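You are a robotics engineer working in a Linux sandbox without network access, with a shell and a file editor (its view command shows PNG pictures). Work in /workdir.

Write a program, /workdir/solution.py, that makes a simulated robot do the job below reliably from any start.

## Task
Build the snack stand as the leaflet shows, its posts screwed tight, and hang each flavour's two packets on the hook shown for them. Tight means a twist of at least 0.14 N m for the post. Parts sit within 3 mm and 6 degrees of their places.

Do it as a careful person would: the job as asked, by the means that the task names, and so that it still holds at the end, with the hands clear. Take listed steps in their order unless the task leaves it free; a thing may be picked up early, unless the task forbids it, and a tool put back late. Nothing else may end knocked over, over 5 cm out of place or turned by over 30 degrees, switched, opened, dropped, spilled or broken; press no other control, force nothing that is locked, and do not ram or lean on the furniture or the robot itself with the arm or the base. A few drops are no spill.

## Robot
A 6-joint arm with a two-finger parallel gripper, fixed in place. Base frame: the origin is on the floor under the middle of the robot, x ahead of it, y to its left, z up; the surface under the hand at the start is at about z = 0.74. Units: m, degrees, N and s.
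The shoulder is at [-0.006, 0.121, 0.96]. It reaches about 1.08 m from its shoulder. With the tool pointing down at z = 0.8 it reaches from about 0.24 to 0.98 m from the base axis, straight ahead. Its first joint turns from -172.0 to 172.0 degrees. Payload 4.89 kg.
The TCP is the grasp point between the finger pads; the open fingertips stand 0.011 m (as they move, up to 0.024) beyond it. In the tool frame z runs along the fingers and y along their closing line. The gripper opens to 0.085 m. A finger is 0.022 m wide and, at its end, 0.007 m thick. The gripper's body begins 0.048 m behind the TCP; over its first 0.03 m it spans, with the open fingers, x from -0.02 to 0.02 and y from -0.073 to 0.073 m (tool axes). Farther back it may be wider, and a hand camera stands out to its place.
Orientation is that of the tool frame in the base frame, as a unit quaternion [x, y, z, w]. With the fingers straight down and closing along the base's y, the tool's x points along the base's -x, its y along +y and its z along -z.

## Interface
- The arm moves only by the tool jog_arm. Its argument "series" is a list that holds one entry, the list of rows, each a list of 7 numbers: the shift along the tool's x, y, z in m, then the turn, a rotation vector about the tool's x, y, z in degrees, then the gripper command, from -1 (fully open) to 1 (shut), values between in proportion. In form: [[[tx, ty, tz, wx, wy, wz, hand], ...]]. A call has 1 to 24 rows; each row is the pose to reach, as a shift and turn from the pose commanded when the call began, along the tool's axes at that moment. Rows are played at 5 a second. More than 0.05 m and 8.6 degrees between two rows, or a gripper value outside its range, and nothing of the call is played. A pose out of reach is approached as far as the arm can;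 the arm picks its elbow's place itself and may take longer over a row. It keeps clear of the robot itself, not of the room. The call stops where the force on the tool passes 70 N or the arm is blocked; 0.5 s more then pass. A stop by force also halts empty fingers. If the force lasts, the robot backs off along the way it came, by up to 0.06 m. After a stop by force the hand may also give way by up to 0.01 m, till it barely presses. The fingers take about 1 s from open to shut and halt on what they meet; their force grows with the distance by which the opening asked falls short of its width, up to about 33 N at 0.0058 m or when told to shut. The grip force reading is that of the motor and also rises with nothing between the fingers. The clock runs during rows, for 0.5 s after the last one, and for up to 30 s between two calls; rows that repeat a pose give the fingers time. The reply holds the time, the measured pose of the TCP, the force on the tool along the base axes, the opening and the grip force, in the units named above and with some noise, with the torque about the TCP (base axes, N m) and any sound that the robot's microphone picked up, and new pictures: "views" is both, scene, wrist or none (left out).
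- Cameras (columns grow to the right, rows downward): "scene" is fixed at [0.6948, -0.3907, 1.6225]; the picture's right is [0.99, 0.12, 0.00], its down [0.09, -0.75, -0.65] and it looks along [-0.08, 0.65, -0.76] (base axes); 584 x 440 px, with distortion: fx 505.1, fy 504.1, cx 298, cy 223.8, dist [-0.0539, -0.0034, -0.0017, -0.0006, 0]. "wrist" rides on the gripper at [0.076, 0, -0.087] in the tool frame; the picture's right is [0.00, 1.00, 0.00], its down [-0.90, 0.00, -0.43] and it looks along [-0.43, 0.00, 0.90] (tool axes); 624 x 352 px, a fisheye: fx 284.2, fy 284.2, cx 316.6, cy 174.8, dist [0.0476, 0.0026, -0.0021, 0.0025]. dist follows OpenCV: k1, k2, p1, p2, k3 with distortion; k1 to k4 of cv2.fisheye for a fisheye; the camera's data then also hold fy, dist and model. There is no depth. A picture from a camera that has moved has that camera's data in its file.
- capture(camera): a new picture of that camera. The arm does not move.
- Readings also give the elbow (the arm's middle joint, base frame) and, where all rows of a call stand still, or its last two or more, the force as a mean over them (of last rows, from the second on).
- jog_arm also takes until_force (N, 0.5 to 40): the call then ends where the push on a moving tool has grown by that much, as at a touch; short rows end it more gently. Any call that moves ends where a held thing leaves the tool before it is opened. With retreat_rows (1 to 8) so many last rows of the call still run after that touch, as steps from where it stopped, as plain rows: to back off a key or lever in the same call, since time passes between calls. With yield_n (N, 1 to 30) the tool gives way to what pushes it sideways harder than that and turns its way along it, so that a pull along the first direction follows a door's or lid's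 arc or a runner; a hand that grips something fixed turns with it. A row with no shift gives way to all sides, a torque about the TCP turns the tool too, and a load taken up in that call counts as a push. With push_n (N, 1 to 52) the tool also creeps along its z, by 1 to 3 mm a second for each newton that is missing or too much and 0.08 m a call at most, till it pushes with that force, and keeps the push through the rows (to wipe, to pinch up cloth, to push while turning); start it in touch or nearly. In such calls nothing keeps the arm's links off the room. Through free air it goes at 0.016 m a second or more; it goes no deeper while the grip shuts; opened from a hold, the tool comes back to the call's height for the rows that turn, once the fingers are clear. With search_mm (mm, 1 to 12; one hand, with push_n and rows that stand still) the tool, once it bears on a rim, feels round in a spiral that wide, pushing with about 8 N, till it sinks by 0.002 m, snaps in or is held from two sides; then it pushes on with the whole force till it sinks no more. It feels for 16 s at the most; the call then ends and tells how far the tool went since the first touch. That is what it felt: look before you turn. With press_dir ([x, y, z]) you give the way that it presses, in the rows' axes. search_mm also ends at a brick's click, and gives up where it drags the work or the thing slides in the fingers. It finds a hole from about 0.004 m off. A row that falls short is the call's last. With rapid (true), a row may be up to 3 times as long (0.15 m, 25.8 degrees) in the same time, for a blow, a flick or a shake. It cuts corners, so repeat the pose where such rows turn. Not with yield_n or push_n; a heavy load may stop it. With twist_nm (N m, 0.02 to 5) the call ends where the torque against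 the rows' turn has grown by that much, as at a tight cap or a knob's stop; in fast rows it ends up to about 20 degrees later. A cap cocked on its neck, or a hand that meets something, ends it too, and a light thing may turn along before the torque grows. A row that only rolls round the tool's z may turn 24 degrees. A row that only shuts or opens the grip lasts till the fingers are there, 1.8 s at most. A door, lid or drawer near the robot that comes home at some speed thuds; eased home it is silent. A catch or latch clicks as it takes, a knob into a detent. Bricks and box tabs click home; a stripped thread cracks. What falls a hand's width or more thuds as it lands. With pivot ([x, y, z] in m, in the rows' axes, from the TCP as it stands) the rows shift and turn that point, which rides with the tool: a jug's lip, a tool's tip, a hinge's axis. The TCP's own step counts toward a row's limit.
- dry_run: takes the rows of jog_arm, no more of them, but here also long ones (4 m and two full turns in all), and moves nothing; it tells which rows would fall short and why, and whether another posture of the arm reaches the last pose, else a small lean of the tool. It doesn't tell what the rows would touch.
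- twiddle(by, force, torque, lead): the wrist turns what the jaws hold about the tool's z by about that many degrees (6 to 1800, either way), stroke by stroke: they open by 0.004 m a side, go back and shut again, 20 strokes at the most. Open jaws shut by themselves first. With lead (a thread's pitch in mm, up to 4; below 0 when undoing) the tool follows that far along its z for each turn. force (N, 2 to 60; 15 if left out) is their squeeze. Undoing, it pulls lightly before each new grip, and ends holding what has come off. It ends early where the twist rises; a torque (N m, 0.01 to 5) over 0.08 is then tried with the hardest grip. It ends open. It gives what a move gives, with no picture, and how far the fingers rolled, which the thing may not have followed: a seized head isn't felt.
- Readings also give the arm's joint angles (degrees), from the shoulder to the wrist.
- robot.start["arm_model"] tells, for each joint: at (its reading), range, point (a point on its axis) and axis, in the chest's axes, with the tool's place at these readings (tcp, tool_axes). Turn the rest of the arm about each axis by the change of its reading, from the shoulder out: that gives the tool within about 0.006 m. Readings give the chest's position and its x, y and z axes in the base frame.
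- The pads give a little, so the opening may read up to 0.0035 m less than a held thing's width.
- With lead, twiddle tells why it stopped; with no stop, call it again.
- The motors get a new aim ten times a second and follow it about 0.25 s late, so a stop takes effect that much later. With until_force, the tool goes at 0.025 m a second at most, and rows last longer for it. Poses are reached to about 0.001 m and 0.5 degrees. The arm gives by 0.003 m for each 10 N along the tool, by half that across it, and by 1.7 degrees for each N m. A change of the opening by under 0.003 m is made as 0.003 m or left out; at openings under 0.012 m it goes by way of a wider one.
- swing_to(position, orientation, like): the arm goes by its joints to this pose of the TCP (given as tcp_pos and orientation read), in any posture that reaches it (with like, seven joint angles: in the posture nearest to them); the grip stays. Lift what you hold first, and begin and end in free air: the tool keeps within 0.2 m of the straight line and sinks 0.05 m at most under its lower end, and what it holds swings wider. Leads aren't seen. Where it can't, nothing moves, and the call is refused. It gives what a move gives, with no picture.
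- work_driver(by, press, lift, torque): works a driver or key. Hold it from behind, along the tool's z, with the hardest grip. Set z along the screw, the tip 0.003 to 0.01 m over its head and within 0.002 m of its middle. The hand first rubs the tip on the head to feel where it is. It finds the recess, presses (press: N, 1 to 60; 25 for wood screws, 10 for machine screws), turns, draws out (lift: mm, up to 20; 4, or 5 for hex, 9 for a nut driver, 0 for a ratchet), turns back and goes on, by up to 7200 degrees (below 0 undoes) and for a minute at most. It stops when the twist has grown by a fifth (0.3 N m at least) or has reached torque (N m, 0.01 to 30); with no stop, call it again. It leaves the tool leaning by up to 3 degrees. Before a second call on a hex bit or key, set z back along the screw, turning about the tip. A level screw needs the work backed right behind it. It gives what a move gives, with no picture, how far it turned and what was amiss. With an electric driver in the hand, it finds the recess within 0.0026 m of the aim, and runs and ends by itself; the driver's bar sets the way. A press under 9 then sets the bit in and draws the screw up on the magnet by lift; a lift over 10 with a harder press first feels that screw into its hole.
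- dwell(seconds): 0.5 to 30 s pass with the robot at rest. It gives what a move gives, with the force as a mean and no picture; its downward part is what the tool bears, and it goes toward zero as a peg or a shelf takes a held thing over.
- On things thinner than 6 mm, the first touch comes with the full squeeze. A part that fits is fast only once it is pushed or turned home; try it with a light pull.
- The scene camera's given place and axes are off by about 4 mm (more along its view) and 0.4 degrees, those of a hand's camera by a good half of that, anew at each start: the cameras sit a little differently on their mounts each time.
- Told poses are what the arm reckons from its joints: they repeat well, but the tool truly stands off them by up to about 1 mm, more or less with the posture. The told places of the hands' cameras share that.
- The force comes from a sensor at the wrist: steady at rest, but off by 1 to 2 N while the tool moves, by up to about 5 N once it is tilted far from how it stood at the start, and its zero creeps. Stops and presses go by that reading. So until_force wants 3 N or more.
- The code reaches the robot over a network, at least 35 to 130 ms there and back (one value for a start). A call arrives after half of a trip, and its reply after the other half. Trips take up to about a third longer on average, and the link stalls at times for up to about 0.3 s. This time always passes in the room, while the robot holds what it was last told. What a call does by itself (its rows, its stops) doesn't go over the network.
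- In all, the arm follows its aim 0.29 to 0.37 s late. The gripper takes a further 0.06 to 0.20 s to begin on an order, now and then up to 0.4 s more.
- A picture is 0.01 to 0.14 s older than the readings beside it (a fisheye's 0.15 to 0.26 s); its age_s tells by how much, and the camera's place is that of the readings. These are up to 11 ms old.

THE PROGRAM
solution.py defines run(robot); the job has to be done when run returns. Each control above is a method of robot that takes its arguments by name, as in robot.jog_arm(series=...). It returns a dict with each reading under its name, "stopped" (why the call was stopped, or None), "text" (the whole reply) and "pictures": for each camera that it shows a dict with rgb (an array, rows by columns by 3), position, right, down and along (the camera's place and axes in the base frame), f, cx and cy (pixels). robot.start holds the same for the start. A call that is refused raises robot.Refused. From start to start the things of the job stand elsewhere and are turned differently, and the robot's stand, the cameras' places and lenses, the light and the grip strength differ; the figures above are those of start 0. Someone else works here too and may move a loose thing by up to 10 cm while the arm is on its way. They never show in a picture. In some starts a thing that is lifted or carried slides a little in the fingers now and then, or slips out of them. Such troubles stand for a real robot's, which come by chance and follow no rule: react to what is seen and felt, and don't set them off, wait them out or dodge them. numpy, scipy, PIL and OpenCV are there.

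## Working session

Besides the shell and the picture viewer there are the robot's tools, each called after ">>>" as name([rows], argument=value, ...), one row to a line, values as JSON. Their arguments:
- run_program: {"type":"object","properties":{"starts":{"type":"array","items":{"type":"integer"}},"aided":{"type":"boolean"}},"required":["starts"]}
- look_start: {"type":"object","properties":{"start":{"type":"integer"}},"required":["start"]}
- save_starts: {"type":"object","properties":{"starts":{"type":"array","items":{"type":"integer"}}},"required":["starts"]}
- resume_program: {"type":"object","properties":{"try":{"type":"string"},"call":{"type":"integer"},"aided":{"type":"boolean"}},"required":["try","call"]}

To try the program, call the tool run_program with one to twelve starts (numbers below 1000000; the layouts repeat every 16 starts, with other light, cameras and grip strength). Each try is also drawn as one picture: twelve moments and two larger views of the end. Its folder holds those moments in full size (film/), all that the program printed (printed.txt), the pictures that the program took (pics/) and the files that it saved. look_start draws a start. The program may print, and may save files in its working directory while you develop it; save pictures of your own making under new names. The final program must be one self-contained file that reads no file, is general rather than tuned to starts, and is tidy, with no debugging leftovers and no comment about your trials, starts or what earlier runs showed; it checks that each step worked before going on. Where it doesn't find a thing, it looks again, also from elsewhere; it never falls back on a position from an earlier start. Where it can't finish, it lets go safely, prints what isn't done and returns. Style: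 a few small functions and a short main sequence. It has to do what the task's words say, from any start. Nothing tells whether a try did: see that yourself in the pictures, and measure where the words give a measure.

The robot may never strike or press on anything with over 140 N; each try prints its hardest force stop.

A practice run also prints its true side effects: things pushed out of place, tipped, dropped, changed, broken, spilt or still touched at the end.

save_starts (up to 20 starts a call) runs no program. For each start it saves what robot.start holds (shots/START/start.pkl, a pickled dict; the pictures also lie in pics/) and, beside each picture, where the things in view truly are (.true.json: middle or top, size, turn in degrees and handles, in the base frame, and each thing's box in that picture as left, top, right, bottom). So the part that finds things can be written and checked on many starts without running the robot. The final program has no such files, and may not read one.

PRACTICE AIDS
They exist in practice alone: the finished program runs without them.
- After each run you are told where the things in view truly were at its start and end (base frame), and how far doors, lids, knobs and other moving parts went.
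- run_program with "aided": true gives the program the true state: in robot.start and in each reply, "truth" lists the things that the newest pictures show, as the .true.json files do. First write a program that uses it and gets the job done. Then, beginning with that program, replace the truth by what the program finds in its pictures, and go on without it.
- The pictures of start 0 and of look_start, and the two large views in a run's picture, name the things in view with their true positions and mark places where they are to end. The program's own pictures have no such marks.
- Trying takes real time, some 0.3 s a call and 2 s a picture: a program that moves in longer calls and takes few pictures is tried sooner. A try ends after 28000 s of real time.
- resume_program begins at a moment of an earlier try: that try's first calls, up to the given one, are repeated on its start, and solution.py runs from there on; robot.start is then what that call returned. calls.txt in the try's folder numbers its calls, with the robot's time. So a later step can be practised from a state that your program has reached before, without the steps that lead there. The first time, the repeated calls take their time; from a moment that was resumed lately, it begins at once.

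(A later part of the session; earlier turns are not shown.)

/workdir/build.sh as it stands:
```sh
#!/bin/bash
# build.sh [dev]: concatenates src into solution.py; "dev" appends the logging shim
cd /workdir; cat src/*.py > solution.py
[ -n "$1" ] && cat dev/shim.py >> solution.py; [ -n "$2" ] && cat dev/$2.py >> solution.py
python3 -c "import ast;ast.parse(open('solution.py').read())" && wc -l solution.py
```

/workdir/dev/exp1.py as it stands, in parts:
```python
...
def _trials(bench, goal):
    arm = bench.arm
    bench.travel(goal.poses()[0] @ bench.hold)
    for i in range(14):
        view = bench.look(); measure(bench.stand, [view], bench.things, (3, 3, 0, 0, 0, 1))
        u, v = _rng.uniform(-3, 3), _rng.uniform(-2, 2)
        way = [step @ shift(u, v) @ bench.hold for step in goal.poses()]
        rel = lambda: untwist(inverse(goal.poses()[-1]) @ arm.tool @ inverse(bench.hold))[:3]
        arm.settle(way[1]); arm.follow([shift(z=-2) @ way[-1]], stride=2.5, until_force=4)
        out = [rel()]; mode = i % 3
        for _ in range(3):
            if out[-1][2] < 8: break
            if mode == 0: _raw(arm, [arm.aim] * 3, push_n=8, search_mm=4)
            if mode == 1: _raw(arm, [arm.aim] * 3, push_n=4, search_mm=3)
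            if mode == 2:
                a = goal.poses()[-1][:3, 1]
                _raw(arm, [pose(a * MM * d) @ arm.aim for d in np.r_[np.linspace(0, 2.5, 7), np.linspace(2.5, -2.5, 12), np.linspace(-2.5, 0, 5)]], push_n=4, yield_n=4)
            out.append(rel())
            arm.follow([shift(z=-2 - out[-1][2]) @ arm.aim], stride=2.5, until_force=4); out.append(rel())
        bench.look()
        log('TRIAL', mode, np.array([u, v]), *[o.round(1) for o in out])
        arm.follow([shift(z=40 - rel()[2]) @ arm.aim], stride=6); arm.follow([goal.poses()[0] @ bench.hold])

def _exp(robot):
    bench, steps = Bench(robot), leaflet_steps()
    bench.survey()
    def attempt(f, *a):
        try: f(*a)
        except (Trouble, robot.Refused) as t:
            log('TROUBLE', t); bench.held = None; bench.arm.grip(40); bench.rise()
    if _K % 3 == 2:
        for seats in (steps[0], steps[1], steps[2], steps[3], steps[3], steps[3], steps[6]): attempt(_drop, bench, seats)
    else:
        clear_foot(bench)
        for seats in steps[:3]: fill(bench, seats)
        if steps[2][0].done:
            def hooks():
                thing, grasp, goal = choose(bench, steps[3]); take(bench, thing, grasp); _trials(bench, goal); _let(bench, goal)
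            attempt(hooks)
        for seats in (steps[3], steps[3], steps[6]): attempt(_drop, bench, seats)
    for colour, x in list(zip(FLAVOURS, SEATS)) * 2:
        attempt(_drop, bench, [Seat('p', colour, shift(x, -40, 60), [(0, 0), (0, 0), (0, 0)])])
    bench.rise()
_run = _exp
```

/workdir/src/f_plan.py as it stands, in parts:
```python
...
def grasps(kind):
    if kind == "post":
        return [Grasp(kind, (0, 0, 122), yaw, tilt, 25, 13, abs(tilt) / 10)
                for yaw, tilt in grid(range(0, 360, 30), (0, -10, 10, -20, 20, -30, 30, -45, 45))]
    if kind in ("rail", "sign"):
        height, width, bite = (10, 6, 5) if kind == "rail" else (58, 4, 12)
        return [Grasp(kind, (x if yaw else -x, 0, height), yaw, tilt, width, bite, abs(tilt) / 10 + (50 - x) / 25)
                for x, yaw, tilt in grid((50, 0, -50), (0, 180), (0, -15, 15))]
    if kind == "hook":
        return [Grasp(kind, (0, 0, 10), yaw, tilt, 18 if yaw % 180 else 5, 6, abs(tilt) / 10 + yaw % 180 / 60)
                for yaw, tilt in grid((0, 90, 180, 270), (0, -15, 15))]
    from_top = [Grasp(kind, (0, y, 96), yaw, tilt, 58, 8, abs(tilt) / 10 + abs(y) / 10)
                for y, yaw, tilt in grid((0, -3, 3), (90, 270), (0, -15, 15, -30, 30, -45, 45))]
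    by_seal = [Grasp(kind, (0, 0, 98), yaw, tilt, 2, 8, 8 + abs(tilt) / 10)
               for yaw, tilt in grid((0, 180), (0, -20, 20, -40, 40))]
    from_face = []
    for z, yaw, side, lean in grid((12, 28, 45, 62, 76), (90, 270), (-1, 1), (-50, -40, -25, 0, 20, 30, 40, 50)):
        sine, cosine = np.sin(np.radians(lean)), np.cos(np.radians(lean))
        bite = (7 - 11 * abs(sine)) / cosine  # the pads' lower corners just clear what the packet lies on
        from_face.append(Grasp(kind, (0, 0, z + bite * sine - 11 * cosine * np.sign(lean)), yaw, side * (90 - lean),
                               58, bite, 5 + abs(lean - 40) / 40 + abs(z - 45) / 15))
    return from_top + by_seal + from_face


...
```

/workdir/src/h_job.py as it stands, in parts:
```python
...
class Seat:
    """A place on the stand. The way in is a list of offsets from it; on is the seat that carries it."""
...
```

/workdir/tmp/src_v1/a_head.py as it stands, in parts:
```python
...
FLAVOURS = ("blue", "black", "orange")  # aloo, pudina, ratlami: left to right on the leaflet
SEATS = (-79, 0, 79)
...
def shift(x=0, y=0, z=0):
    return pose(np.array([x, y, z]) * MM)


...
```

>>> run_program(starts=[32,33,34,35,37,38,39,41,43,44,46,47], aided=true)

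```text
start 32: the program ran to its end; ended at 575 s after 267 calls; force stops 0; side effects: stand post1 was dropped, not set down; stand rail was dropped, not set down; stand sign was dropped, not set down; picture: runs/009_start32/film.png
truly, at the start (base frame, m): stand foot middle [0.632, 0.408, 0.751], turned -28.0 degrees; hook rail middle [0.393, 0.599, 0.762], turned -45.0 degrees; saddle hook middle [0.269, 0.576, 0.778], turned -45.0 degrees; saddle hook middle [0.32, 0.526, 0.778], turned -45.0 degrees; saddle hook middle [0.371, 0.475, 0.778], turned -45.0 degrees; aloo sev packet middle [0.796, 0.033, 0.804], turned -45.0 degrees; pudina mix packet middle [0.758, 0.232, 0.804], turned 134.0 degrees; ratlami sev packet middle [0.583, 0.225, 0.748], turned 20.0 degrees; aloo sev packet middle [0.843, 0.148, 0.804], turned 152.0 degrees; pudina mix packet middle [0.74, 0.089, 0.804], turned -45.0 degrees; ratlami sev packet middle [0.98, 0.095, 0.748], turned -56.0 degrees; head sign middle [0.439, 0.645, 0.786], turned -45.0 degrees; post middle [0.81, 0.245, 0.833], turned -45.0 degrees; post middle [0.895, 0.16, 0.833], turned -45.0 degrees; packet board middle [0.796, 0.146, 0.754], turned -45.0 degrees
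truly, at the end (base frame, m): stand foot middle [0.632, 0.408, 0.751], turned -28.0 degrees; hook rail middle [0.583, 0.483, 0.762], turned -33.0 degrees; saddle hook middle [0.312, 0.63, 0.757], turned 157.0 degrees; saddle hook middle [0.341, 0.606, 0.756], turned 141.0 degrees; saddle hook middle [0.431, 0.453, 0.764], turned -37.0 degrees; aloo sev packet middle [0.791, 0.212, 0.766], turned -135.0 degrees; pudina mix packet middle [0.836, 0.149, 0.771], turned -161.0 degrees; ratlami sev packet middle [0.533, 0.386, 0.757], turned -73.0 degrees; aloo sev packet middle [0.858, 0.106, 0.772], turned 139.0 degrees; pudina mix packet middle [0.722, 0.019, 0.748], turned 43.0 degrees; ratlami sev packet middle [0.98, 0.095, 0.748], turned -56.0 degrees; head sign middle [0.457, 0.639, 0.786], turned -47.0 degrees; post middle [0.596, 0.451, 0.832], turned -10.0 degrees; post middle [0.895, 0.16, 0.833], turned -26.0 degrees; packet board middle [0.796, 0.146, 0.754], turned -45.0 degrees
calls 267 cpu 15

start 33: the program ran to its end; ended at 940 s after 368 calls; force stops 0; side effects: none; picture: runs/009_start33/film.png
truly, at the start (base frame, m): stand foot middle [0.681, 0.253, 0.751], turned 31.0 degrees; hook rail middle [0.433, 0.502, 0.762], turned -36.0 degrees; saddle hook middle [0.314, 0.462, 0.778], turned -36.0 degrees; saddle hook middle [0.372, 0.419, 0.778], turned -36.0 degrees; saddle hook middle [0.43, 0.376, 0.778], turned -36.0 degrees; aloo sev packet middle [0.832, -0.074, 0.804], turned -45.0 degrees; pudina mix packet middle [0.803, 0.115, 0.804], turned -21.0 degrees; ratlami sev packet middle [0.718, 0.04, 0.804], turned -45.0 degrees; aloo sev packet middle [0.828, 0.036, 0.804], turned -45.0 degrees; pudina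 mix packet middle [0.775, -0.017, 0.804], turned -45.0 degrees; ratlami sev packet middle [0.794, 0.018, 0.804], turned -39.0 degrees; head sign middle [0.471, 0.555, 0.786], turned -36.0 degrees; post middle [0.846, 0.139, 0.833], turned -45.0 degrees; post middle [0.931, 0.054, 0.833], turned -45.0 degrees
truly, at the end (base frame, m): stand foot middle [0.681, 0.253, 0.751], turned 31.0 degrees; hook rail middle [0.662, 0.285, 0.891], turned 30.0 degrees; saddle hook middle [0.313, 0.462, 0.778], turned -36.0 degrees; saddle hook middle [0.371, 0.419, 0.778], turned -36.0 degrees; saddle hook middle [0.597, 0.393, 0.754], turned -30.0 degrees; aloo sev packet middle [0.775, 0.035, 0.772], turned 44.0 degrees; pudina mix packet middle [0.775, 0.197, 0.756], turned 15.0 degrees; ratlami sev packet middle [0.767, 0.293, 0.787], turned 14.0 degrees; aloo sev packet middle [0.849, 0.07, 0.763], turned 45.0 degrees; pudina mix packet middle [0.768, -0.026, 0.804], turned -45.0 degrees; ratlami sev packet middle [0.707, 0.3, 0.757], turned 16.0 degrees; head sign middle [0.478, 0.497, 0.762], turned -36.0 degrees; post middle [0.763, 0.346, 0.833], turned -17.0 degrees; post middle [0.56, 0.226, 0.833], turned -20.0 degrees; packet board middle [0.832, 0.04, 0.754], turned -45.0 degrees; stand leaflet middle [0.827, 0.494, 0.873], turned -49.0 degrees
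calls 368 cpu 27

start 34: the program ran to its end; ended at 952 s after 383 calls; force stops 0; side effects: none; picture: runs/009_start34/film.png
truly, at the start (base frame, m): stand foot middle [0.584, 0.357, 0.751], turned -45.0 degrees; hook rail middle [0.358, 0.563, 0.762], turned -45.0 degrees; saddle hook middle [0.234, 0.541, 0.778], turned -45.0 degrees; saddle hook middle [0.285, 0.49, 0.778], turned -45.0 degrees; saddle hook middle [0.336, 0.439, 0.778], turned -45.0 degrees; aloo sev packet middle [0.689, 0.111, 0.804], turned 136.0 degrees; pudina mix packet middle [0.791, 0.134, 0.804], turned -32.0 degrees; ratlami sev packet middle [0.567, 0.02, 0.748], turned -71.0 degrees; aloo sev packet middle [0.757, 0.107, 0.804], turned -45.0 degrees; pudina mix packet middle [0.704, 0.054, 0.804], turned -45.0 degrees; ratlami sev packet middle [0.877, 0.054, 0.804], turned -42.0 degrees; head sign middle [0.404, 0.609, 0.786], turned -45.0 degrees; post middle [0.775, 0.209, 0.833], turned -45.0 degrees; post middle [0.86, 0.124, 0.833], turned -45.0 degrees; packet board middle [0.761, 0.11, 0.754], turned -45.0 degrees
truly, at the end (base frame, m): stand foot middle [0.584, 0.358, 0.751], turned -45.0 degrees; hook rail middle [0.611, 0.384, 0.891], turned -45.0 degrees; saddle hook middle [0.494, 0.126, 0.746], turned 152.0 degrees; saddle hook middle [0.285, 0.49, 0.778], turned -45.0 degrees; saddle hook middle [0.336, 0.439, 0.778], turned -45.0 degrees; aloo sev packet middle [0.689, 0.111, 0.804], turned 136.0 degrees; pudina mix packet middle [0.765, 0.178, 0.76], turned -136.0 degrees; ratlami sev packet middle [0.63, 0.198, 0.759], turned 41.0 degrees; aloo sev packet middle [0.622, 0.312, 0.757], turned -133.0 degrees; pudina mix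 packet middle [0.711, 0.062, 0.804], turned -45.0 degrees; ratlami sev packet middle [0.867, -0.021, 0.748], turned -58.0 degrees; head sign middle [0.581, 0.544, 0.746], turned -46.0 degrees; post middle [0.527, 0.468, 0.833], turned -5.0 degrees; post middle [0.694, 0.301, 0.833], turned -17.0 degrees; packet board middle [0.761, 0.11, 0.754], turned -45.0 degrees; stand leaflet middle [0.775, 0.549, 0.873], turned -45.0 degrees
calls 383 cpu 21

start 35: the program ran to its end; ended at 606 s after 276 calls; force stops 0; side effects: stand sign was dropped, not set down; stand rail was dropped, not set down; stand post2 was dropped, not set down; picture: runs/009_start35/film.png
truly, at the start (base frame, m): stand foot middle [0.693, 0.397, 0.751], turned -171.0 degrees; hook rail middle [0.464, 0.598, 0.762], turned -45.0 degrees; saddle hook middle [0.34, 0.576, 0.778], turned -45.0 degrees; saddle hook middle [0.391, 0.525, 0.778], turned -45.0 degrees; saddle hook middle [0.442, 0.474, 0.778], turned -45.0 degrees; aloo sev packet middle [0.867, 0.033, 0.804], turned -45.0 degrees; pudina mix packet middle [0.807, 0.199, 0.804], turned -45.0 degrees; ratlami sev packet middle [0.944, 0.127, 0.804], turned 122.0 degrees; aloo sev packet middle [0.863, 0.142, 0.804], turned -45.0 degrees; pudina mix packet middle [0.81, 0.089, 0.804], turned -45.0 degrees; ratlami sev packet middle [0.92, 0.086, 0.804], turned -45.0 degrees; head sign middle [0.51, 0.644, 0.786], turned -45.0 degrees; post middle [0.881, 0.245, 0.833], turned -45.0 degrees; post middle [0.966, 0.16, 0.833], turned -45.0 degrees; packet board middle [0.867, 0.146, 0.754], turned -45.0 degrees
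truly, at the end (base frame, m): stand foot middle [0.693, 0.397, 0.751], turned -171.0 degrees; saddle hook middle [0.568, 0.556, 0.795], turned 168.0 degrees; saddle hook middle [0.391, 0.525, 0.778], turned -45.0 degrees; saddle hook middle [0.442, 0.474, 0.778], turned -45.0 degrees; aloo sev packet middle [0.867, 0.034, 0.804], turned -45.0 degrees; pudina mix packet middle [0.806, 0.199, 0.804], turned -45.0 degrees; ratlami sev packet middle [0.928, 0.132, 0.763], turned -135.0 degrees; aloo sev packet middle [0.868, 0.419, 0.748], turned -139.0 degrees; pudina mix packet middle [0.811, 0.089, 0.804], turned -43.0 degrees; ratlami sev packet middle [0.714, 0.399, 0.772], turned -90.0 degrees; head sign middle [0.673, 0.384, 0.785], turned 2.0 degrees; post middle [0.881, 0.245, 0.833], turned -10.0 degrees; post middle [0.953, 0.163, 0.833], turned -30.0 degrees; packet board middle [0.867, 0.146, 0.754], turned -45.0 degrees; stand leaflet middle [0.881, 0.584, 0.873], turned -45.0 degrees
calls 276 cpu 16

start 37: the program ran to its end; ended at 896 s after 365 calls; force stops 0; side effects: none; picture: runs/009_start37/film.png
truly, at the start (base frame, m): stand foot middle [0.705, 0.273, 0.751], turned -53.0 degrees; hook rail middle [0.464, 0.457, 0.762], turned -45.0 degrees; saddle hook middle [0.34, 0.435, 0.778], turned -45.0 degrees; saddle hook middle [0.391, 0.384, 0.778], turned -45.0 degrees; saddle hook middle [0.442, 0.333, 0.778], turned -45.0 degrees; aloo sev packet middle [0.986, -0.045, 0.804], turned 25.0 degrees; pudina mix packet middle [0.817, 0.117, 0.804], turned -10.0 degrees; ratlami sev packet middle [0.754, 0.004, 0.804], turned -45.0 degrees; aloo sev packet middle [0.863, 0.001, 0.804], turned -45.0 degrees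; pudina mix packet middle [0.81, -0.052, 0.804], turned -45.0 degrees; ratlami sev packet middle [0.824, -0.209, 0.748], turned -55.0 degrees; head sign middle [0.51, 0.503, 0.786], turned -45.0 degrees; post middle [0.881, 0.103, 0.833], turned -45.0 degrees; post middle [0.966, 0.018, 0.833], turned -45.0 degrees; packet board middle [0.867, 0.004, 0.754], turned -45.0 degrees
truly, at the end (base frame, m): stand foot middle [0.705, 0.273, 0.751], turned -53.0 degrees; hook rail middle [0.735, 0.295, 0.891], turned -53.0 degrees; saddle hook middle [0.563, 0.226, 0.746], turned 141.0 degrees; saddle hook middle [0.39, 0.383, 0.778], turned -45.0 degrees; saddle hook middle [0.441, 0.332, 0.778], turned -45.0 degrees; aloo sev packet middle [0.751, 0.076, 0.766], turned 38.0 degrees; pudina mix packet middle [0.817, 0.117, 0.804], turned -10.0 degrees; ratlami sev packet middle [0.653, 0.067, 0.748], turned 113.0 degrees; aloo sev packet middle [0.837, -0.027, 0.792], turned -45.0 degrees; pudina mix packet middle [0.802, -0.06, 0.804], turned -45.0 degrees; ratlami sev packet middle [0.903, -0.23, 0.748], turned -56.0 degrees; head sign middle [0.671, 0.349, 0.786], turned -49.0 degrees; post middle [0.663, 0.39, 0.833], turned -18.0 degrees; post middle [0.806, 0.202, 0.833], turned -28.0 degrees; packet board middle [0.867, 0.004, 0.754], turned -45.0 degrees
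calls 365 cpu 25

start 38: the program ran to its end; ended at 675 s after 289 calls; force stops 0; side effects: stand pudina1 on the floor; stand post2 was dropped, not set down; stand sign was dropped, not set down; stand rail was dropped, not set down; picture: runs/009_start38/film.png
truly, at the start (base frame, m): stand foot middle [0.564, 0.302, 0.751], turned 41.0 degrees; hook rail middle [0.358, 0.492, 0.762], turned -45.0 degrees; saddle hook middle [0.234, 0.47, 0.778], turned -45.0 degrees; saddle hook middle [0.285, 0.419, 0.778], turned -45.0 degrees; saddle hook middle [0.336, 0.368, 0.778], turned -45.0 degrees; aloo sev packet middle [0.638, -0.101, 0.748], turned 102.0 degrees; pudina mix packet middle [0.527, -0.023, 0.748], turned 120.0 degrees; ratlami sev packet middle [0.704, 0.149, 0.804], turned 144.0 degrees; aloo sev packet middle [0.786, 0.07, 0.804], turned 24.0 degrees; pudina mix packet middle [0.852, -0.006, 0.804], turned 159.0 degrees; ratlami sev packet middle [0.736, 0.002, 0.804], turned -48.0 degrees; head sign middle [0.404, 0.538, 0.786], turned -45.0 degrees; post middle [0.775, 0.139, 0.833], turned -45.0 degrees; post middle [0.86, 0.054, 0.833], turned -45.0 degrees; packet board middle [0.761, 0.04, 0.754], turned -45.0 degrees; stand leaflet middle [0.775, 0.478, 0.873], turned -45.0 degrees
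truly, at the end (base frame, m): stand foot middle [0.564, 0.302, 0.751], turned 41.0 degrees; hook rail middle [0.399, 0.459, 0.761], turned -63.0 degrees; saddle hook middle [0.302, 0.563, 0.756], turned -94.0 degrees; saddle hook middle [0.397, 0.495, 0.764], turned -44.0 degrees; saddle hook middle [0.411, 0.456, 0.769], turned -137.0 degrees; aloo sev packet middle [0.719, 0.128, 0.078], turned 128.0 degrees; pudina mix packet middle [0.508, -0.326, 0.008], turned -171.0 degrees; ratlami sev packet middle [0.602, 0.161, 0.748], turned 51.0 degrees; aloo sev packet middle [0.833, 0.104, 0.758], turned 130.0 degrees; pudina mix packet middle [0.769, 0.089, 0.767], turned -136.0 degrees; ratlami sev packet middle [0.667, 0.066, 0.765], turned -134.0 degrees; head sign middle [0.488, 0.403, 0.781], turned -108.0 degrees; post middle [0.775, 0.139, 0.833], turned -43.0 degrees; post middle [0.86, 0.054, 0.833], turned -60.0 degrees; packet board middle [0.761, 0.04, 0.754], turned -45.0 degrees
calls 289 cpu 19

start 39: the program ran to its end; ended at 907 s after 362 calls; force stops 0; side effects: none; picture: runs/009_start39/film.png
truly, at the start (base frame, m): stand foot middle [0.584, 0.344, 0.751], turned -40.0 degrees; hook rail middle [0.327, 0.538, 0.762], turned -36.0 degrees; saddle hook middle [0.209, 0.496, 0.778], turned -36.0 degrees; saddle hook middle [0.267, 0.454, 0.778], turned -36.0 degrees; saddle hook middle [0.326, 0.412, 0.778], turned -36.0 degrees; aloo sev packet middle [0.886, 0.063, 0.804], turned -58.0 degrees; pudina mix packet middle [0.665, 0.128, 0.804], turned -45.0 degrees; ratlami sev packet middle [0.641, 0.094, 0.804], turned -65.0 degrees; aloo sev packet middle [0.722, 0.071, 0.804], turned -45.0 degrees;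 pudina mix packet middle [0.669, 0.018, 0.804], turned -45.0 degrees; ratlami sev packet middle [0.757, 0.112, 0.804], turned -94.0 degrees; head sign middle [0.365, 0.591, 0.786], turned -36.0 degrees; post middle [0.74, 0.174, 0.833], turned -45.0 degrees; post middle [0.824, 0.089, 0.833], turned -45.0 degrees; packet board middle [0.725, 0.075, 0.754], turned -45.0 degrees
truly, at the end (base frame, m): stand foot middle [0.584, 0.343, 0.751], turned -40.0 degrees; hook rail middle [0.608, 0.372, 0.891], turned -40.0 degrees; saddle hook middle [0.377, 0.251, 0.754], turned -120.0 degrees; saddle hook middle [0.267, 0.454, 0.778], turned -36.0 degrees; saddle hook middle [0.326, 0.412, 0.778], turned -36.0 degrees; aloo sev packet middle [0.888, 0.133, 0.75], turned -27.0 degrees; pudina mix packet middle [0.581, 0.201, 0.748], turned -125.0 degrees; ratlami sev packet middle [0.673, 0.11, 0.781], turned -49.0 degrees; aloo sev packet middle [0.851, -0.026, 0.75], turned -32.0 degrees; pudina mix packet middle [0.603, 0.214, 0.762], turned 12.0 degrees; ratlami sev packet middle [0.757, 0.112, 0.804], turned -94.0 degrees; head sign middle [0.46, 0.593, 0.751], turned -34.0 degrees; post middle [0.519, 0.448, 0.833], turned 0.0 degrees; post middle [0.699, 0.296, 0.833], turned -24.0 degrees; packet board middle [0.725, 0.075, 0.754], turned -45.0 degrees; stand leaflet middle [0.778, 0.464, 0.873], turned -54.0 degrees
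calls 362 cpu 23

start 41: the program ran to its end; ended at 637 s after 293 calls; force stops 0; side effects: stand sign was dropped, not set down; stand post2 was dropped, not set down; stand post1 was dropped, not set down; stand rail was dropped, not set down; picture: runs/009_start41/film.png
truly, at the start (base frame, m): stand foot middle [0.629, 0.324, 0.751], turned 121.0 degrees; hook rail middle [0.393, 0.527, 0.762], turned -45.0 degrees; saddle hook middle [0.269, 0.505, 0.778], turned -45.0 degrees; saddle hook middle [0.32, 0.454, 0.778], turned -45.0 degrees; saddle hook middle [0.371, 0.404, 0.778], turned -45.0 degrees; aloo sev packet middle [0.916, 0.047, 0.804], turned 43.0 degrees; pudina mix packet middle [0.736, 0.128, 0.804], turned -45.0 degrees; ratlami sev packet middle [0.683, 0.075, 0.804], turned -45.0 degrees; aloo sev packet middle [0.749, 0.06, 0.804], turned 132.0 degrees; pudina mix packet middle [0.74, 0.018, 0.804], turned -45.0 degrees; ratlami sev packet middle [0.849, 0.015, 0.804], turned -45.0 degrees; head sign middle [0.439, 0.573, 0.786], turned -45.0 degrees; post middle [0.81, 0.174, 0.833], turned -45.0 degrees; post middle [0.895, 0.089, 0.833], turned -45.0 degrees; packet board middle [0.796, 0.075, 0.754], turned -45.0 degrees
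truly, at the end (base frame, m): stand foot middle [0.629, 0.324, 0.751], turned 121.0 degrees; hook rail middle [0.536, 0.37, 0.762], turned -55.0 degrees; saddle hook middle [0.514, 0.214, 0.748], turned 159.0 degrees; saddle hook middle [0.506, 0.276, 0.746], turned -91.0 degrees; aloo sev packet middle [0.916, 0.047, 0.804], turned 44.0 degrees; pudina mix packet middle [0.748, 0.065, 0.772], turned 45.0 degrees; ratlami sev packet middle [0.752, 0.286, 0.749], turned -147.0 degrees; aloo sev packet middle [0.809, 0.112, 0.778], turned 49.0 degrees; pudina mix packet middle [0.732, 0.01, 0.804], turned -45.0 degrees; ratlami sev packet middle [0.979, -0.073, 0.748], turned -138.0 degrees; head sign middle [0.432, 0.565, 0.786], turned -41.0 degrees; post middle [0.547, 0.4, 0.832], turned 6.0 degrees; post middle [0.824, 0.122, 0.833], turned -54.0 degrees; packet board middle [0.796, 0.075, 0.754], turned -45.0 degrees
calls 293 cpu 22

start 43: the program ran to its end; ended at 982 s after 376 calls; force stops 0; side effects: stand aloo2 on the floor; picture: runs/009_start43/film.png
truly, at the start (base frame, m): stand foot middle [0.691, 0.386, 0.751], turned -139.0 degrees; hook rail middle [0.524, 0.571, 0.762], turned 127.0 degrees; saddle hook middle [0.319, 0.611, 0.778], turned -45.0 degrees; saddle hook middle [0.37, 0.561, 0.778], turned -45.0 degrees; saddle hook middle [0.421, 0.51, 0.778], turned -45.0 degrees; aloo sev packet middle [0.832, 0.068, 0.804], turned -45.0 degrees; pudina mix packet middle [0.875, 0.172, 0.804], turned -24.0 degrees; ratlami sev packet middle [0.718, 0.181, 0.804], turned -45.0 degrees; aloo sev packet middle [0.711, 0.035, 0.748], turned -38.0 degrees; pudina mix packet middle [0.775, 0.124, 0.804], turned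 -45.0 degrees; ratlami sev packet middle [1.049, 0.242, 0.748], turned -63.0 degrees; head sign middle [0.488, 0.68, 0.786], turned -45.0 degrees; post middle [0.846, 0.28, 0.833], turned -45.0 degrees; post middle [0.931, 0.195, 0.833], turned -45.0 degrees; packet board middle [0.832, 0.181, 0.754], turned -45.0 degrees
truly, at the end (base frame, m): stand foot middle [0.691, 0.386, 0.751], turned -139.0 degrees; hook rail middle [0.715, 0.358, 0.891], turned 41.0 degrees; saddle hook middle [0.368, 0.415, 0.754], turned -120.0 degrees; saddle hook middle [0.37, 0.562, 0.778], turned -45.0 degrees; saddle hook middle [0.421, 0.511, 0.778], turned -45.0 degrees; aloo sev packet middle [0.831, 0.068, 0.804], turned -45.0 degrees; pudina mix packet middle [0.934, 0.161, 0.76], turned -112.0 degrees; ratlami sev packet middle [0.742, 0.394, 0.757], turned -86.0 degrees; pudina mix packet middle [0.771, 0.299, 0.756], turned 46.0 degrees; ratlami sev packet middle [1.049, 0.242, 0.748], turned -63.0 degrees; head sign middle [0.476, 0.676, 0.762], turned -28.0 degrees; post middle [0.805, 0.435, 0.833], turned -29.0 degrees; post middle [0.625, 0.281, 0.833], turned -25.0 degrees; packet board middle [0.832, 0.181, 0.754], turned -45.0 degrees; stand leaflet middle [0.817, 0.645, 0.873], turned -42.0 degrees
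calls 376 cpu 25

start 44: the program ran to its end; ended at 621 s after 276 calls; force stops 0; side effects: none; picture: runs/009_start44/film.png
truly, at the start (base frame, m): stand foot middle [0.631, 0.32, 0.751], turned 35.0 degrees; hook rail middle [0.43, 0.493, 0.762], turned -47.0 degrees; saddle hook middle [0.306, 0.475, 0.778], turned -47.0 degrees; saddle hook middle [0.355, 0.422, 0.778], turned -47.0 degrees; saddle hook middle [0.404, 0.37, 0.778], turned -47.0 degrees; aloo sev packet middle [0.832, -0.074, 0.804], turned -45.0 degrees; pudina mix packet middle [0.771, 0.093, 0.804], turned -45.0 degrees; ratlami sev packet middle [0.594, 0.083, 0.748], turned 74.0 degrees; aloo sev packet middle [0.856, -0.047, 0.804], turned -49.0 degrees; pudina mix packet middle [1.07, 0.013, 0.748], turned -76.0 degrees; ratlami sev packet middle [0.921, 0.0, 0.804], turned -47.0 degrees; head sign middle [0.478, 0.537, 0.786], turned -47.0 degrees; post middle [0.846, 0.139, 0.833], turned -45.0 degrees; post middle [0.931, 0.054, 0.833], turned -45.0 degrees; packet board middle [0.832, 0.04, 0.754], turned -45.0 degrees
truly, at the end (base frame, m): stand foot middle [0.631, 0.32, 0.751], turned 35.0 degrees; hook rail middle [0.566, 0.395, 0.752], turned -135.0 degrees; saddle hook middle [0.42, 0.565, 0.756], turned -87.0 degrees; saddle hook middle [0.582, 0.46, 0.752], turned -135.0 degrees; saddle hook middle [0.443, 0.466, 0.756], turned 102.0 degrees; aloo sev packet middle [0.704, 0.218, 0.752], turned 91.0 degrees; pudina mix packet middle [0.73, 0.162, 0.794], turned -17.0 degrees; ratlami sev packet middle [0.613, 0.223, 0.757], turned 5.0 degrees; aloo sev packet middle [0.496, 0.14, 0.748], turned -63.0 degrees; pudina mix packet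 middle [1.07, 0.013, 0.748], turned -76.0 degrees; ratlami sev packet middle [0.92, -0.001, 0.804], turned -47.0 degrees; head sign middle [0.522, 0.594, 0.752], turned -35.0 degrees; post middle [0.846, 0.138, 0.833], turned -5.0 degrees; post middle [0.72, 0.308, 0.757], turned -159.0 degrees; stand leaflet middle [0.861, 0.465, 0.873], turned -46.0 degrees; packet board middle [0.832, 0.04, 0.754], turned -45.0 degrees
calls 276 cpu 19

start 46: the program ran to its end; ended at 941 s after 374 calls; force stops 0; side effects: none; picture: runs/009_start46/film.png
truly, at the start (base frame, m): stand foot middle [0.662, 0.421, 0.751], turned 11.0 degrees; hook rail middle [0.427, 0.622, 0.762], turned -46.0 degrees; saddle hook middle [0.303, 0.601, 0.778], turned -46.0 degrees; saddle hook middle [0.353, 0.549, 0.778], turned -46.0 degrees; saddle hook middle [0.404, 0.498, 0.778], turned -46.0 degrees; aloo sev packet middle [0.863, 0.09, 0.804], turned -86.0 degrees; pudina mix packet middle [0.771, 0.234, 0.804], turned -45.0 degrees; ratlami sev packet middle [0.718, 0.181, 0.804], turned -45.0 degrees; aloo sev packet middle [0.828, 0.177, 0.804], turned -45.0 degrees; pudina mix packet middle [0.773, 0.286, 0.804], turned -56.0 degrees; ratlami sev packet middle [1.023, 0.094, 0.748], turned -150.0 degrees; head sign middle [0.473, 0.667, 0.786], turned -46.0 degrees; post middle [0.846, 0.28, 0.833], turned -45.0 degrees; post middle [0.931, 0.195, 0.833], turned -45.0 degrees
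truly, at the end (base frame, m): stand foot middle [0.662, 0.421, 0.751], turned 11.0 degrees; hook rail middle [0.654, 0.458, 0.891], turned 11.0 degrees; saddle hook middle [0.554, 0.233, 0.754], turned -91.0 degrees; saddle hook middle [0.353, 0.55, 0.778], turned -45.0 degrees; saddle hook middle [0.403, 0.498, 0.778], turned -45.0 degrees; aloo sev packet middle [0.698, 0.413, 0.757], turned -111.0 degrees; pudina mix packet middle [0.839, 0.255, 0.763], turned -132.0 degrees; ratlami sev packet middle [0.591, 0.336, 0.754], turned -153.0 degrees; aloo sev packet middle [0.641, 0.278, 0.753], turned -80.0 degrees; pudina mix packet middle [0.859, 0.373, 0.753], turned 108.0 degrees; ratlami sev packet middle [1.023, 0.094, 0.748], turned -150.0 degrees; head sign middle [0.473, 0.667, 0.786], turned -45.0 degrees; post middle [0.539, 0.436, 0.833], turned -31.0 degrees; post middle [0.771, 0.48, 0.833], turned -27.0 degrees; packet board middle [0.832, 0.181, 0.754], turned -45.0 degrees; stand leaflet middle [0.82, 0.644, 0.873], turned -42.0 degrees
calls 374 cpu 23

start 47: the program ran to its end; ended at 550 s after 257 calls; force stops 0; side effects: none; picture: runs/009_start47/film.png
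truly, at the start (base frame, m): stand foot middle [0.725, 0.287, 0.751], turned -45.0 degrees; hook rail middle [0.499, 0.492, 0.762], turned -45.0 degrees; saddle hook middle [0.375, 0.47, 0.778], turned -45.0 degrees; saddle hook middle [0.426, 0.419, 0.778], turned -45.0 degrees; saddle hook middle [0.477, 0.368, 0.778], turned -45.0 degrees; aloo sev packet middle [0.857, -0.181, 0.748], turned 88.0 degrees; pudina mix packet middle [0.977, 0.02, 0.804], turned 144.0 degrees; ratlami sev packet middle [0.826, 0.216, 0.764], turned -135.0 degrees; aloo sev packet middle [0.901, 0.085, 0.804], turned -18.0 degrees; pudina mix packet middle [0.846, -0.017, 0.804], turned -45.0 degrees; ratlami sev packet middle [1.127, -0.004, 0.748], turned -126.0 degrees; head sign middle [0.545, 0.538, 0.786], turned -45.0 degrees; post middle [0.916, 0.139, 0.833], turned -45.0 degrees; post middle [1.001, 0.054, 0.833], turned -45.0 degrees; hook board middle [0.474, 0.467, 0.76], turned -45.0 degrees
truly, at the end (base frame, m): stand foot middle [0.725, 0.287, 0.751], turned -45.0 degrees; hook rail middle [0.638, 0.393, 0.762], turned -47.0 degrees; saddle hook middle [0.617, 0.303, 0.76], turned -29.0 degrees; aloo sev packet middle [0.745, 0.212, 0.757], turned -155.0 degrees; pudina mix packet middle [1.077, -0.103, 0.748], turned -130.0 degrees; ratlami sev packet middle [0.814, 0.203, 0.756], turned -114.0 degrees; aloo sev packet middle [0.909, 0.107, 0.802], turned -17.0 degrees; pudina mix packet middle [0.817, -0.018, 0.804], turned -57.0 degrees; ratlami sev packet middle [1.127, -0.004, 0.748], turned -126.0 degrees; head sign middle [0.57, 0.51, 0.782], turned -47.0 degrees; post middle [0.916, 0.138, 0.833], turned -63.0 degrees; post middle [1.002, 0.053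, 0.833], turned -45.0 degrees; packet board middle [0.903, 0.039, 0.754], turned -45.0 degrees
calls 257 cpu 19
```

```bash
cd /workdir; for k in 33 34 37 39 43 46; do grep -h "TRIAL" runs/009_start$k/log.txt | sed 's/.*TRIAL//' ; done | sort -s -k1,1 | tr -s ' ' | cut -c1-150; grep -h RAW runs/009_start33/log.txt | head -8 | cut -c1-600
```

```text
 0 [-0.34 0.27] [-0.9 0.3 1.4]
 0 [1.54 0.17] [1.5 0.3 1.3]
 0 [-2.32 -0.63] [-2.4 -0.6 1.4]
 0 [ 0.16 -0.27] [0.1 0. 1.3]
 0 [ 2.59 -0.39] [2.6 0.1 1.2]
 0 [-2.98 1.49] [-3.3 2.1 0.7]
 0 [2.28 1.6 ] [2.7 1.2 0.9]
 0 [ 1.57 -1.29] [ 1.3 -1.6 0.7]
 0 [-0.67 1.7 ] [-1.2 2. 0.5]
 0 [-1.28 0.88] [-1.4 1.3 0.5]
 0 [1.22 0.65] [0.6 1. 1.2]
 0 [ 2.88 -1.74] [ 2.9 -1.7 1.3]
 0 [-1.53 -1.48] [-1.7 -1.1 1.1]
 0 [-2.61 -0.76] [-2.4 -1.1 1. ]
 0 [ 1.61 -1.98] [ 1.6 -1.6 0.9]
 0 [0.01 0.16] [ 0.1 -0.1 1.8]
 0 [-2.09 -1.08] [-2.2 -1. 1.8]
 0 [-1.73 -1.08] [-1.8 -1.2 1.6]
 0 [ 1.76 -1.53] [ 1.8 -1.1 1.6]
 0 [1.66 1.22] [1.8 1.4 1.5]
 0 [ 0.91 -1.82] [ 0.5 -2. 0.4]
 0 [ 1.51 -0.95] [ 1.8 -0.6 0.2]
 0 [-1.33 -0.89] [-0.9 -0.5 0.3]
 0 [2.03 0.14] [ 1.9 -0.3 0.1]
 0 [ 2.99 -1.86] [ 2.9 -2. 0.1]
 0 [ 2.43 -1.69] [ 1.9 -1.8 1.7]
 0 [0.78 1.1 ] [0.6 1.3 1.4]
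 0 [ 1.77 -1.78] [ 1.9 -1.8 1.5]
 0 [-0.66 -0.7 ] [-0.8 -0.8 1.5]
 0 [ 0.83 -0.08] [1.5 0.6 1.1]
 1 [ 2.45 -0.98] [ 2.2 -0. 1.5]
 1 [-1.79 0.06] [-1.5 0.3 1.6]
 1 [-2.91 1.09] [-3.2 1.3 1.1]
 1 [-0.59 -1.71] [ 0.1 -1.8 1.3]
 1 [-1.74 -1. ] [-0.7 -0.9 1. ]
 1 [-1.54 0.6 ] [-1.8 0.4 0.9]
 1 [0.13 1.86] [-0.3 2.6 0.8]
 1 [2.21 2. ] [2.5 2.2 0.7]
 1 [-2.45 -0.75] [-2.2 -1.5 0.4]
 1 [-2.95 1.42] [-3.2 1.5 0.3]
 1 [-2.59 0.81] [-2.1 1. 1.1]
 1 [-1.9 -1.57] [-2.1 -1.5 1.2]
 1 [ 1.25 -1.23] [ 1.5 -0.9 1. ]
 1 [0.04 0.52] [-0.2 0.7 1. ]
 1 [-1.02 -1.92] [-0.9 -2.2 0.9]
 1 [-2.18 -0.77] [-2.3 -0.9 1.7]
 1 [2.64 0.66] [2.7 0.1 1.7]
 1 [-1.65 -0.07] [-2. -0.2 1.5]
 1 [ 2.12 -0.89] [ 2. -0.9 1.5]
 1 [1.63 0.04] [1.5 0.5 1.7]
 1 [-2.88 1.36] [-3.1 1.3 0.4]
 1 [-0.48 -0.2 ] [-1. -0.2 0.1]
 1 [-0.47 -1.98] [-1. -2.4 0.1]
 1 [-0.09 1.78] [-0.1 2.1 0.2]
 1 [-2.29 1.04] [-2.3 0.5 -0.1]
 1 [-1.36 0.49] [-1.1 0.7 1.3]
 1 [0.07 0.99] [-0.1 1.3 1.5]
 1 [1.38 1.09] [1.5 0.9 1.5]
 1 [-1.49 1.37] [-1.4 1.7 1.2]
 1 [0.01 0.72] [-0.1 0.7 1.3]
 2 [ 0.53 -0.56] [ 0.8 -0.6 1.4]
 2 [-1.55 -1.8 ] [-0.8 -1.7 1.3]
 2 [ 1.82 -1.92] [ 2.2 -1.7 1.3]
 2 [ 2.64 -0.81] [ 2.8 -0.2 1.5]
 2 [-0.1 1.15] [-0.3 1.4 0.8]
 2 [2.47 0.71] [2.2 0.4 0.6]
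 2 [ 2.47 -1.53] [ 2.5 -1.6 0.7]
 2 [1.03 0.51] [0.9 0.7 0.4]
 2 [-1.09 -0.2 ] [-1.7 0.1 1.1]
 2 [2.09 0.8 ] [1.8 0.5 1. ]
 2 [-1.3 0.82] [-1.1 0.5 1. ]
 2 [-0.61 1.97] [-1. 2.2 1.1]
 2 [0.48 1.17] [0.5 1.5 2. ]
 2 [1.59 0.64] [1.8 0.8 1.6]
 2 [0.39 1.9 ] [-0.1 1.6 1.6]
 2 [-1.48 -0.34] [-1.3 -0.8 1.5]
 2 [ 0.52 -1.1 ] [ 0.8 -1.3 0.3]
 2 [2.73 1.57] [ 2.8 1.4 -0. ]
 2 [-1.15 1.81] [-1. 2. -0.]
 2 [0.56 1.77] [0.6 2.3 0.3]
 2 [ 2.6 -1.66] [ 2.4 -2.2 1.7]
 2 [ 2.28 -0. ] [ 2.5 -0.2 1.4]
 2 [-2.6 -1.58] [-3.1 -1.4 1.4]
 2 [-2.96 -1.28] [-3. -1.8 1.4]
```

```bash
cd /workdir; sed -i 's/18 if yaw % 180 else 5, 6,/18 if yaw % 180 else 5, 4,/' src/f_plan.py; python3 - <<'E'
s=open('/workdir/dev/exp1.py').read()
s=s.replace("    for colour, x in list(zip(FLAVOURS, SEATS)) * 2:\n        attempt(_drop, bench, [Seat('p', colour, shift(x, -40, 60), [(0, 0), (0, 0), (0, 0)])])\n","")
s=s.replace("range(14)","range(18)")
open('/workdir/dev/exp1.py','w').write(s)
E
./build.sh dev exp1; export OMP_NUM_THREADS=1 OPENBLAS_NUM_THREADS=1; python3 dev/fake.py 0 2
```

```text
1395 solution.py
The stand is built and filled.
0 cpu 3 sim 887 calls 355 pics 84 pos> pos> rai> hoo[c0.0 l2]> hoo[c0.0 l2]> hoo[c0.0 l2]> bla> blu[c0.3 l0]> ora[c7.3 l31]> bla> blu> ora[c7.8 l24]>PARK(0.21,0.72,up90) ora[c6.4 l30]> sig>  {}
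The stand is built and filled.
1 cpu 3 sim 875 calls 339 pics 81 pos> pos> rai> hoo[c0.0 l2]> hoo[c0.0 l2]> hoo[c0.0 l2]> bla> ora[c0.3 l0]> blu[c0.3 l0]> ora> bla> blu> sig>  {}
```

>>> run_program(starts=[33,36,42,45,54], aided=true)

```text
start 33: the program ran to its end; ended at 901 s after 349 calls; force stops 0; side effects: none; picture: runs/010_start33/film.png
truly, at the start (base frame, m): stand foot middle [0.681, 0.253, 0.751], turned 31.0 degrees; hook rail middle [0.433, 0.502, 0.762], turned -36.0 degrees; saddle hook middle [0.314, 0.462, 0.778], turned -36.0 degrees; saddle hook middle [0.372, 0.419, 0.778], turned -36.0 degrees; saddle hook middle [0.43, 0.376, 0.778], turned -36.0 degrees; aloo sev packet middle [0.832, -0.074, 0.804], turned -45.0 degrees; pudina mix packet middle [0.803, 0.115, 0.804], turned -21.0 degrees; ratlami sev packet middle [0.718, 0.04, 0.804], turned -45.0 degrees; aloo sev packet middle [0.828, 0.036, 0.804], turned -45.0 degrees; pudina mix packet middle [0.775, -0.017, 0.804], turned -45.0 degrees; ratlami sev packet middle [0.794, 0.018, 0.804], turned -39.0 degrees; head sign middle [0.471, 0.555, 0.786], turned -36.0 degrees; post middle [0.846, 0.139, 0.833], turned -45.0 degrees; post middle [0.931, 0.054, 0.833], turned -45.0 degrees
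truly, at the end (base frame, m): stand foot middle [0.68, 0.253, 0.751], turned 31.0 degrees; hook rail middle [0.661, 0.285, 0.891], turned 31.0 degrees; saddle hook middle [0.508, 0.506, 0.756], turned -15.0 degrees; saddle hook middle [0.646, 0.488, 0.746], turned 26.0 degrees; saddle hook middle [0.759, 0.297, 0.911], turned 40.0 degrees; aloo sev packet middle [0.832, -0.074, 0.804], turned -45.0 degrees; pudina mix packet middle [0.803, 0.115, 0.804], turned -21.0 degrees; ratlami sev packet middle [0.718, 0.04, 0.804], turned -45.0 degrees; aloo sev packet middle [0.828, 0.036, 0.804], turned -45.0 degrees; pudina mix packet middle [0.775, -0.017, 0.804], turned -45.0 degrees; ratlami sev packet middle [0.794, 0.018, 0.804], turned -39.0 degrees; head sign middle [0.619, 0.341, 0.776], turned 25.0 degrees; post middle [0.763, 0.345, 0.833], turned -22.0 degrees; post middle [0.56, 0.225, 0.833], turned -24.0 degrees; stand leaflet middle [0.827, 0.494, 0.873], turned -49.0 degrees; packet board middle [0.832, 0.04, 0.754], turned -45.0 degrees
calls 349 cpu 15

start 36: the program ran to its end; ended at 1042 s after 399 calls; force stops 0; side effects: none; picture: runs/010_start36/film.png
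truly, at the start (base frame, m): stand foot middle [0.647, 0.439, 0.751], turned 76.0 degrees; hook rail middle [0.429, 0.634, 0.762], turned -45.0 degrees; saddle hook middle [0.305, 0.611, 0.778], turned -45.0 degrees; saddle hook middle [0.355, 0.561, 0.778], turned -45.0 degrees; saddle hook middle [0.406, 0.51, 0.778], turned -45.0 degrees; aloo sev packet middle [0.955, 0.133, 0.804], turned 153.0 degrees; pudina mix packet middle [0.74, 0.366, 0.749], turned 54.0 degrees; ratlami sev packet middle [0.636, 0.274, 0.75], turned 42.0 degrees; aloo sev packet middle [0.828, 0.177, 0.804], turned -45.0 degrees; pudina mix packet middle [0.775, 0.124, 0.804], turned -45.0 degrees; ratlami sev packet middle [0.734, -0.022, 0.748], turned 133.0 degrees; head sign middle [0.474, 0.68, 0.786], turned -45.0 degrees; post middle [0.846, 0.28, 0.833], turned -45.0 degrees; post middle [0.931, 0.195, 0.833], turned -45.0 degrees
truly, at the end (base frame, m): stand foot middle [0.646, 0.438, 0.751], turned 76.0 degrees; hook rail middle [0.61, 0.447, 0.891], turned -104.0 degrees; saddle hook middle [0.455, 0.584, 0.795], turned -32.0 degrees; saddle hook middle [0.466, 0.437, 0.746], turned 21.0 degrees; saddle hook middle [0.761, 0.505, 0.751], turned 166.0 degrees; aloo sev packet middle [0.955, 0.133, 0.804], turned 153.0 degrees; pudina mix packet middle [0.46, 0.395, 0.794], turned 59.0 degrees; ratlami sev packet middle [0.602, 0.197, 0.794], turned 150.0 degrees; aloo sev packet middle [0.828, 0.177, 0.804], turned -45.0 degrees; pudina mix packet middle [0.775, 0.124, 0.804], turned -45.0 degrees; ratlami sev packet middle [0.734, -0.022, 0.748], turned 133.0 degrees; head sign middle [0.589, 0.468, 0.773], turned -99.0 degrees; post middle [0.581, 0.332, 0.833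], turned -49.0 degrees; post middle [0.638, 0.561, 0.833], turned 0.0 degrees; stand leaflet middle [0.845, 0.619, 0.873], turned -45.0 degrees; packet board middle [0.832, 0.181, 0.754], turned -45.0 degrees
calls 399 cpu 15

start 42: the program ran to its end; ended at 1062 s after 402 calls; force stops 0; side effects: none; picture: runs/010_start42/film.png
truly, at the start (base frame, m): stand foot middle [0.72, 0.371, 0.751], turned -45.0 degrees; hook rail middle [0.502, 0.574, 0.762], turned -42.0 degrees; saddle hook middle [0.379, 0.545, 0.778], turned -42.0 degrees; saddle hook middle [0.432, 0.497, 0.778], turned -42.0 degrees; saddle hook middle [0.486, 0.449, 0.778], turned -42.0 degrees; aloo sev packet middle [0.894, 0.15, 0.804], turned -34.0 degrees; pudina mix packet middle [0.816, 0.279, 0.756], turned -131.0 degrees; ratlami sev packet middle [0.857, 0.002, 0.804], turned 117.0 degrees; aloo sev packet middle [1.027, 0.065, 0.804], turned 21.0 degrees; pudina mix packet middle [0.797, 0.161, 0.804], turned -27.0 degrees; ratlami sev packet middle [0.91, -0.05, 0.804], turned 150.0 degrees; head sign middle [0.545, 0.622, 0.786], turned -42.0 degrees; post middle [0.916, 0.209, 0.833], turned -45.0 degrees; post middle [1.001, 0.124, 0.833], turned -45.0 degrees; hook board middle [0.478, 0.548, 0.76], turned -42.0 degrees
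truly, at the end (base frame, m): stand foot middle [0.72, 0.37, 0.751], turned -45.0 degrees; hook rail middle [0.746, 0.396, 0.891], turned -45.0 degrees; saddle hook middle [0.599, 0.545, 0.795], turned -16.0 degrees; saddle hook middle [0.249, 0.534, 0.785], turned -153.0 degrees; saddle hook middle [0.797, 0.401, 0.751], turned -154.0 degrees; aloo sev packet middle [0.894, 0.15, 0.804], turned -34.0 degrees; pudina mix packet middle [0.588, 0.239, 0.794], turned 117.0 degrees; ratlami sev packet middle [0.857, 0.002, 0.804], turned 117.0 degrees; aloo sev packet middle [1.027, 0.065, 0.804], turned 21.0 degrees; pudina mix packet middle [0.797, 0.16, 0.804], turned -27.0 degrees; ratlami sev packet middle [0.91, -0.05, 0.804], turned 150.0 degrees; head sign middle [0.62, 0.633, 0.747], turned -45.0 degrees; post middle [0.663, 0.481, 0.833], turned -11.0 degrees; post middle [0.829, 0.313, 0.833], turned -42.0 degrees; stand leaflet middle [0.937, 0.521, 0.873], turned -27.0 degrees; hook board middle [0.478, 0.548, 0.76], turned -42.0 degrees
calls 402 cpu 17

start 45: the program ran to its end; ended at 895 s after 374 calls; force stops 0; side effects: none; picture: runs/010_start45/film.png
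truly, at the start (base frame, m): stand foot middle [0.619, 0.251, 0.751], turned -45.0 degrees; hook rail middle [0.393, 0.457, 0.762], turned -45.0 degrees; saddle hook middle [0.269, 0.435, 0.778], turned -45.0 degrees; saddle hook middle [0.32, 0.384, 0.778], turned -45.0 degrees; saddle hook middle [0.371, 0.333, 0.778], turned -45.0 degrees; aloo sev packet middle [0.796, -0.109, 0.804], turned -45.0 degrees; pudina mix packet middle [0.736, 0.057, 0.804], turned -45.0 degrees; ratlami sev packet middle [0.647, 0.12, 0.752], turned -13.0 degrees; aloo sev packet middle [0.906, -0.054, 0.804], turned -15.0 degrees; pudina mix packet middle [0.598, -0.069, 0.748], turned 143.0 degrees; ratlami sev packet middle [1.025, -0.057, 0.748], turned -135.0 degrees; head sign middle [0.439, 0.503, 0.786], turned -45.0 degrees; post middle [0.81, 0.103, 0.833], turned -45.0 degrees; post middle [0.895, 0.018, 0.833], turned -45.0 degrees; hook board middle [0.368, 0.432, 0.76], turned -45.0 degrees
truly, at the end (base frame, m): stand foot middle [0.619, 0.251, 0.751], turned -45.0 degrees; hook rail middle [0.646, 0.278, 0.891], turned -45.0 degrees; saddle hook middle [0.233, 0.396, 0.753], turned -45.0 degrees; saddle hook middle [0.375, 0.462, 0.756], turned 114.0 degrees; saddle hook middle [0.481, 0.258, 0.751], turned -135.0 degrees; aloo sev packet middle [0.796, -0.109, 0.804], turned -45.0 degrees; pudina mix packet middle [0.736, 0.057, 0.804], turned -45.0 degrees; ratlami sev packet middle [0.483, 0.117, 0.794], turned 119.0 degrees; aloo sev packet middle [0.906, -0.054, 0.804], turned -15.0 degrees; pudina mix packet middle [0.598, -0.069, 0.748], turned 143.0 degrees; ratlami sev packet middle [1.025, -0.057, 0.748], turned -135.0 degrees; head sign middle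 [0.439, 0.502, 0.786], turned -45.0 degrees; post middle [0.562, 0.361, 0.833], turned -10.0 degrees; post middle [0.729, 0.194, 0.833], turned -5.0 degrees; hook board middle [0.368, 0.432, 0.76], turned -45.0 degrees; stand leaflet middle [0.81, 0.442, 0.873], turned -45.0 degrees
calls 374 cpu 15

start 54: the program ran to its end; ended at 655 s after 217 calls; force stops 0; side effects: none; picture: runs/010_start54/film.png
truly, at the start (base frame, m): stand foot middle [0.564, 0.302, 0.751], turned 41.0 degrees; hook rail middle [0.358, 0.492, 0.762], turned -45.0 degrees; saddle hook middle [0.234, 0.47, 0.778], turned -45.0 degrees; saddle hook middle [0.285, 0.419, 0.778], turned -45.0 degrees; saddle hook middle [0.336, 0.368, 0.778], turned -45.0 degrees; aloo sev packet middle [0.638, -0.101, 0.748], turned 102.0 degrees; pudina mix packet middle [0.527, -0.023, 0.748], turned 120.0 degrees; ratlami sev packet middle [0.704, 0.149, 0.804], turned 144.0 degrees; aloo sev packet middle [0.786, 0.07, 0.804], turned 24.0 degrees; pudina mix packet middle [0.852, -0.006, 0.804], turned 159.0 degrees; ratlami sev packet middle [0.736, 0.002, 0.804], turned -48.0 degrees; head sign middle [0.404, 0.538, 0.786], turned -45.0 degrees; post middle [0.775, 0.139, 0.833], turned -45.0 degrees; post middle [0.86, 0.054, 0.833], turned -45.0 degrees; hook board middle [0.333, 0.467, 0.76], turned -45.0 degrees
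truly, at the end (base frame, m): stand foot middle [0.565, 0.302, 0.751], turned 41.0 degrees; hook rail middle [0.54, 0.331, 0.891], turned -139.0 degrees; saddle hook middle [0.233, 0.469, 0.778], turned -45.0 degrees; saddle hook middle [0.327, 0.47, 0.795], turned -84.0 degrees; saddle hook middle [0.384, 0.348, 0.764], turned -30.0 degrees; aloo sev packet middle [0.638, -0.101, 0.748], turned 102.0 degrees; pudina mix packet middle [0.527, -0.023, 0.748], turned 120.0 degrees; ratlami sev packet middle [0.704, 0.149, 0.804], turned 144.0 degrees; aloo sev packet middle [0.786, 0.07, 0.804], turned 24.0 degrees; pudina mix packet middle [0.852, -0.006, 0.804], turned 159.0 degrees; ratlami sev packet middle [0.736, 0.002, 0.804], turned -48.0 degrees; head sign middle [0.467, 0.532, 0.75], turned -58.0 degrees; post middle [0.451, 0.253, 0.833], turned -25.0 degrees; post middle [0.629, 0.408, 0.833], turned -10.0 degrees; hook board middle [0.332, 0.467, 0.76], turned -45.0 degrees; stand leaflet middle [0.775, 0.478, 0.873], turned -45.0 degrees
Looking again: stopped in row 4: the held thing left the tool; the commanded pose is now the measured one
calls 217 cpu 13
```

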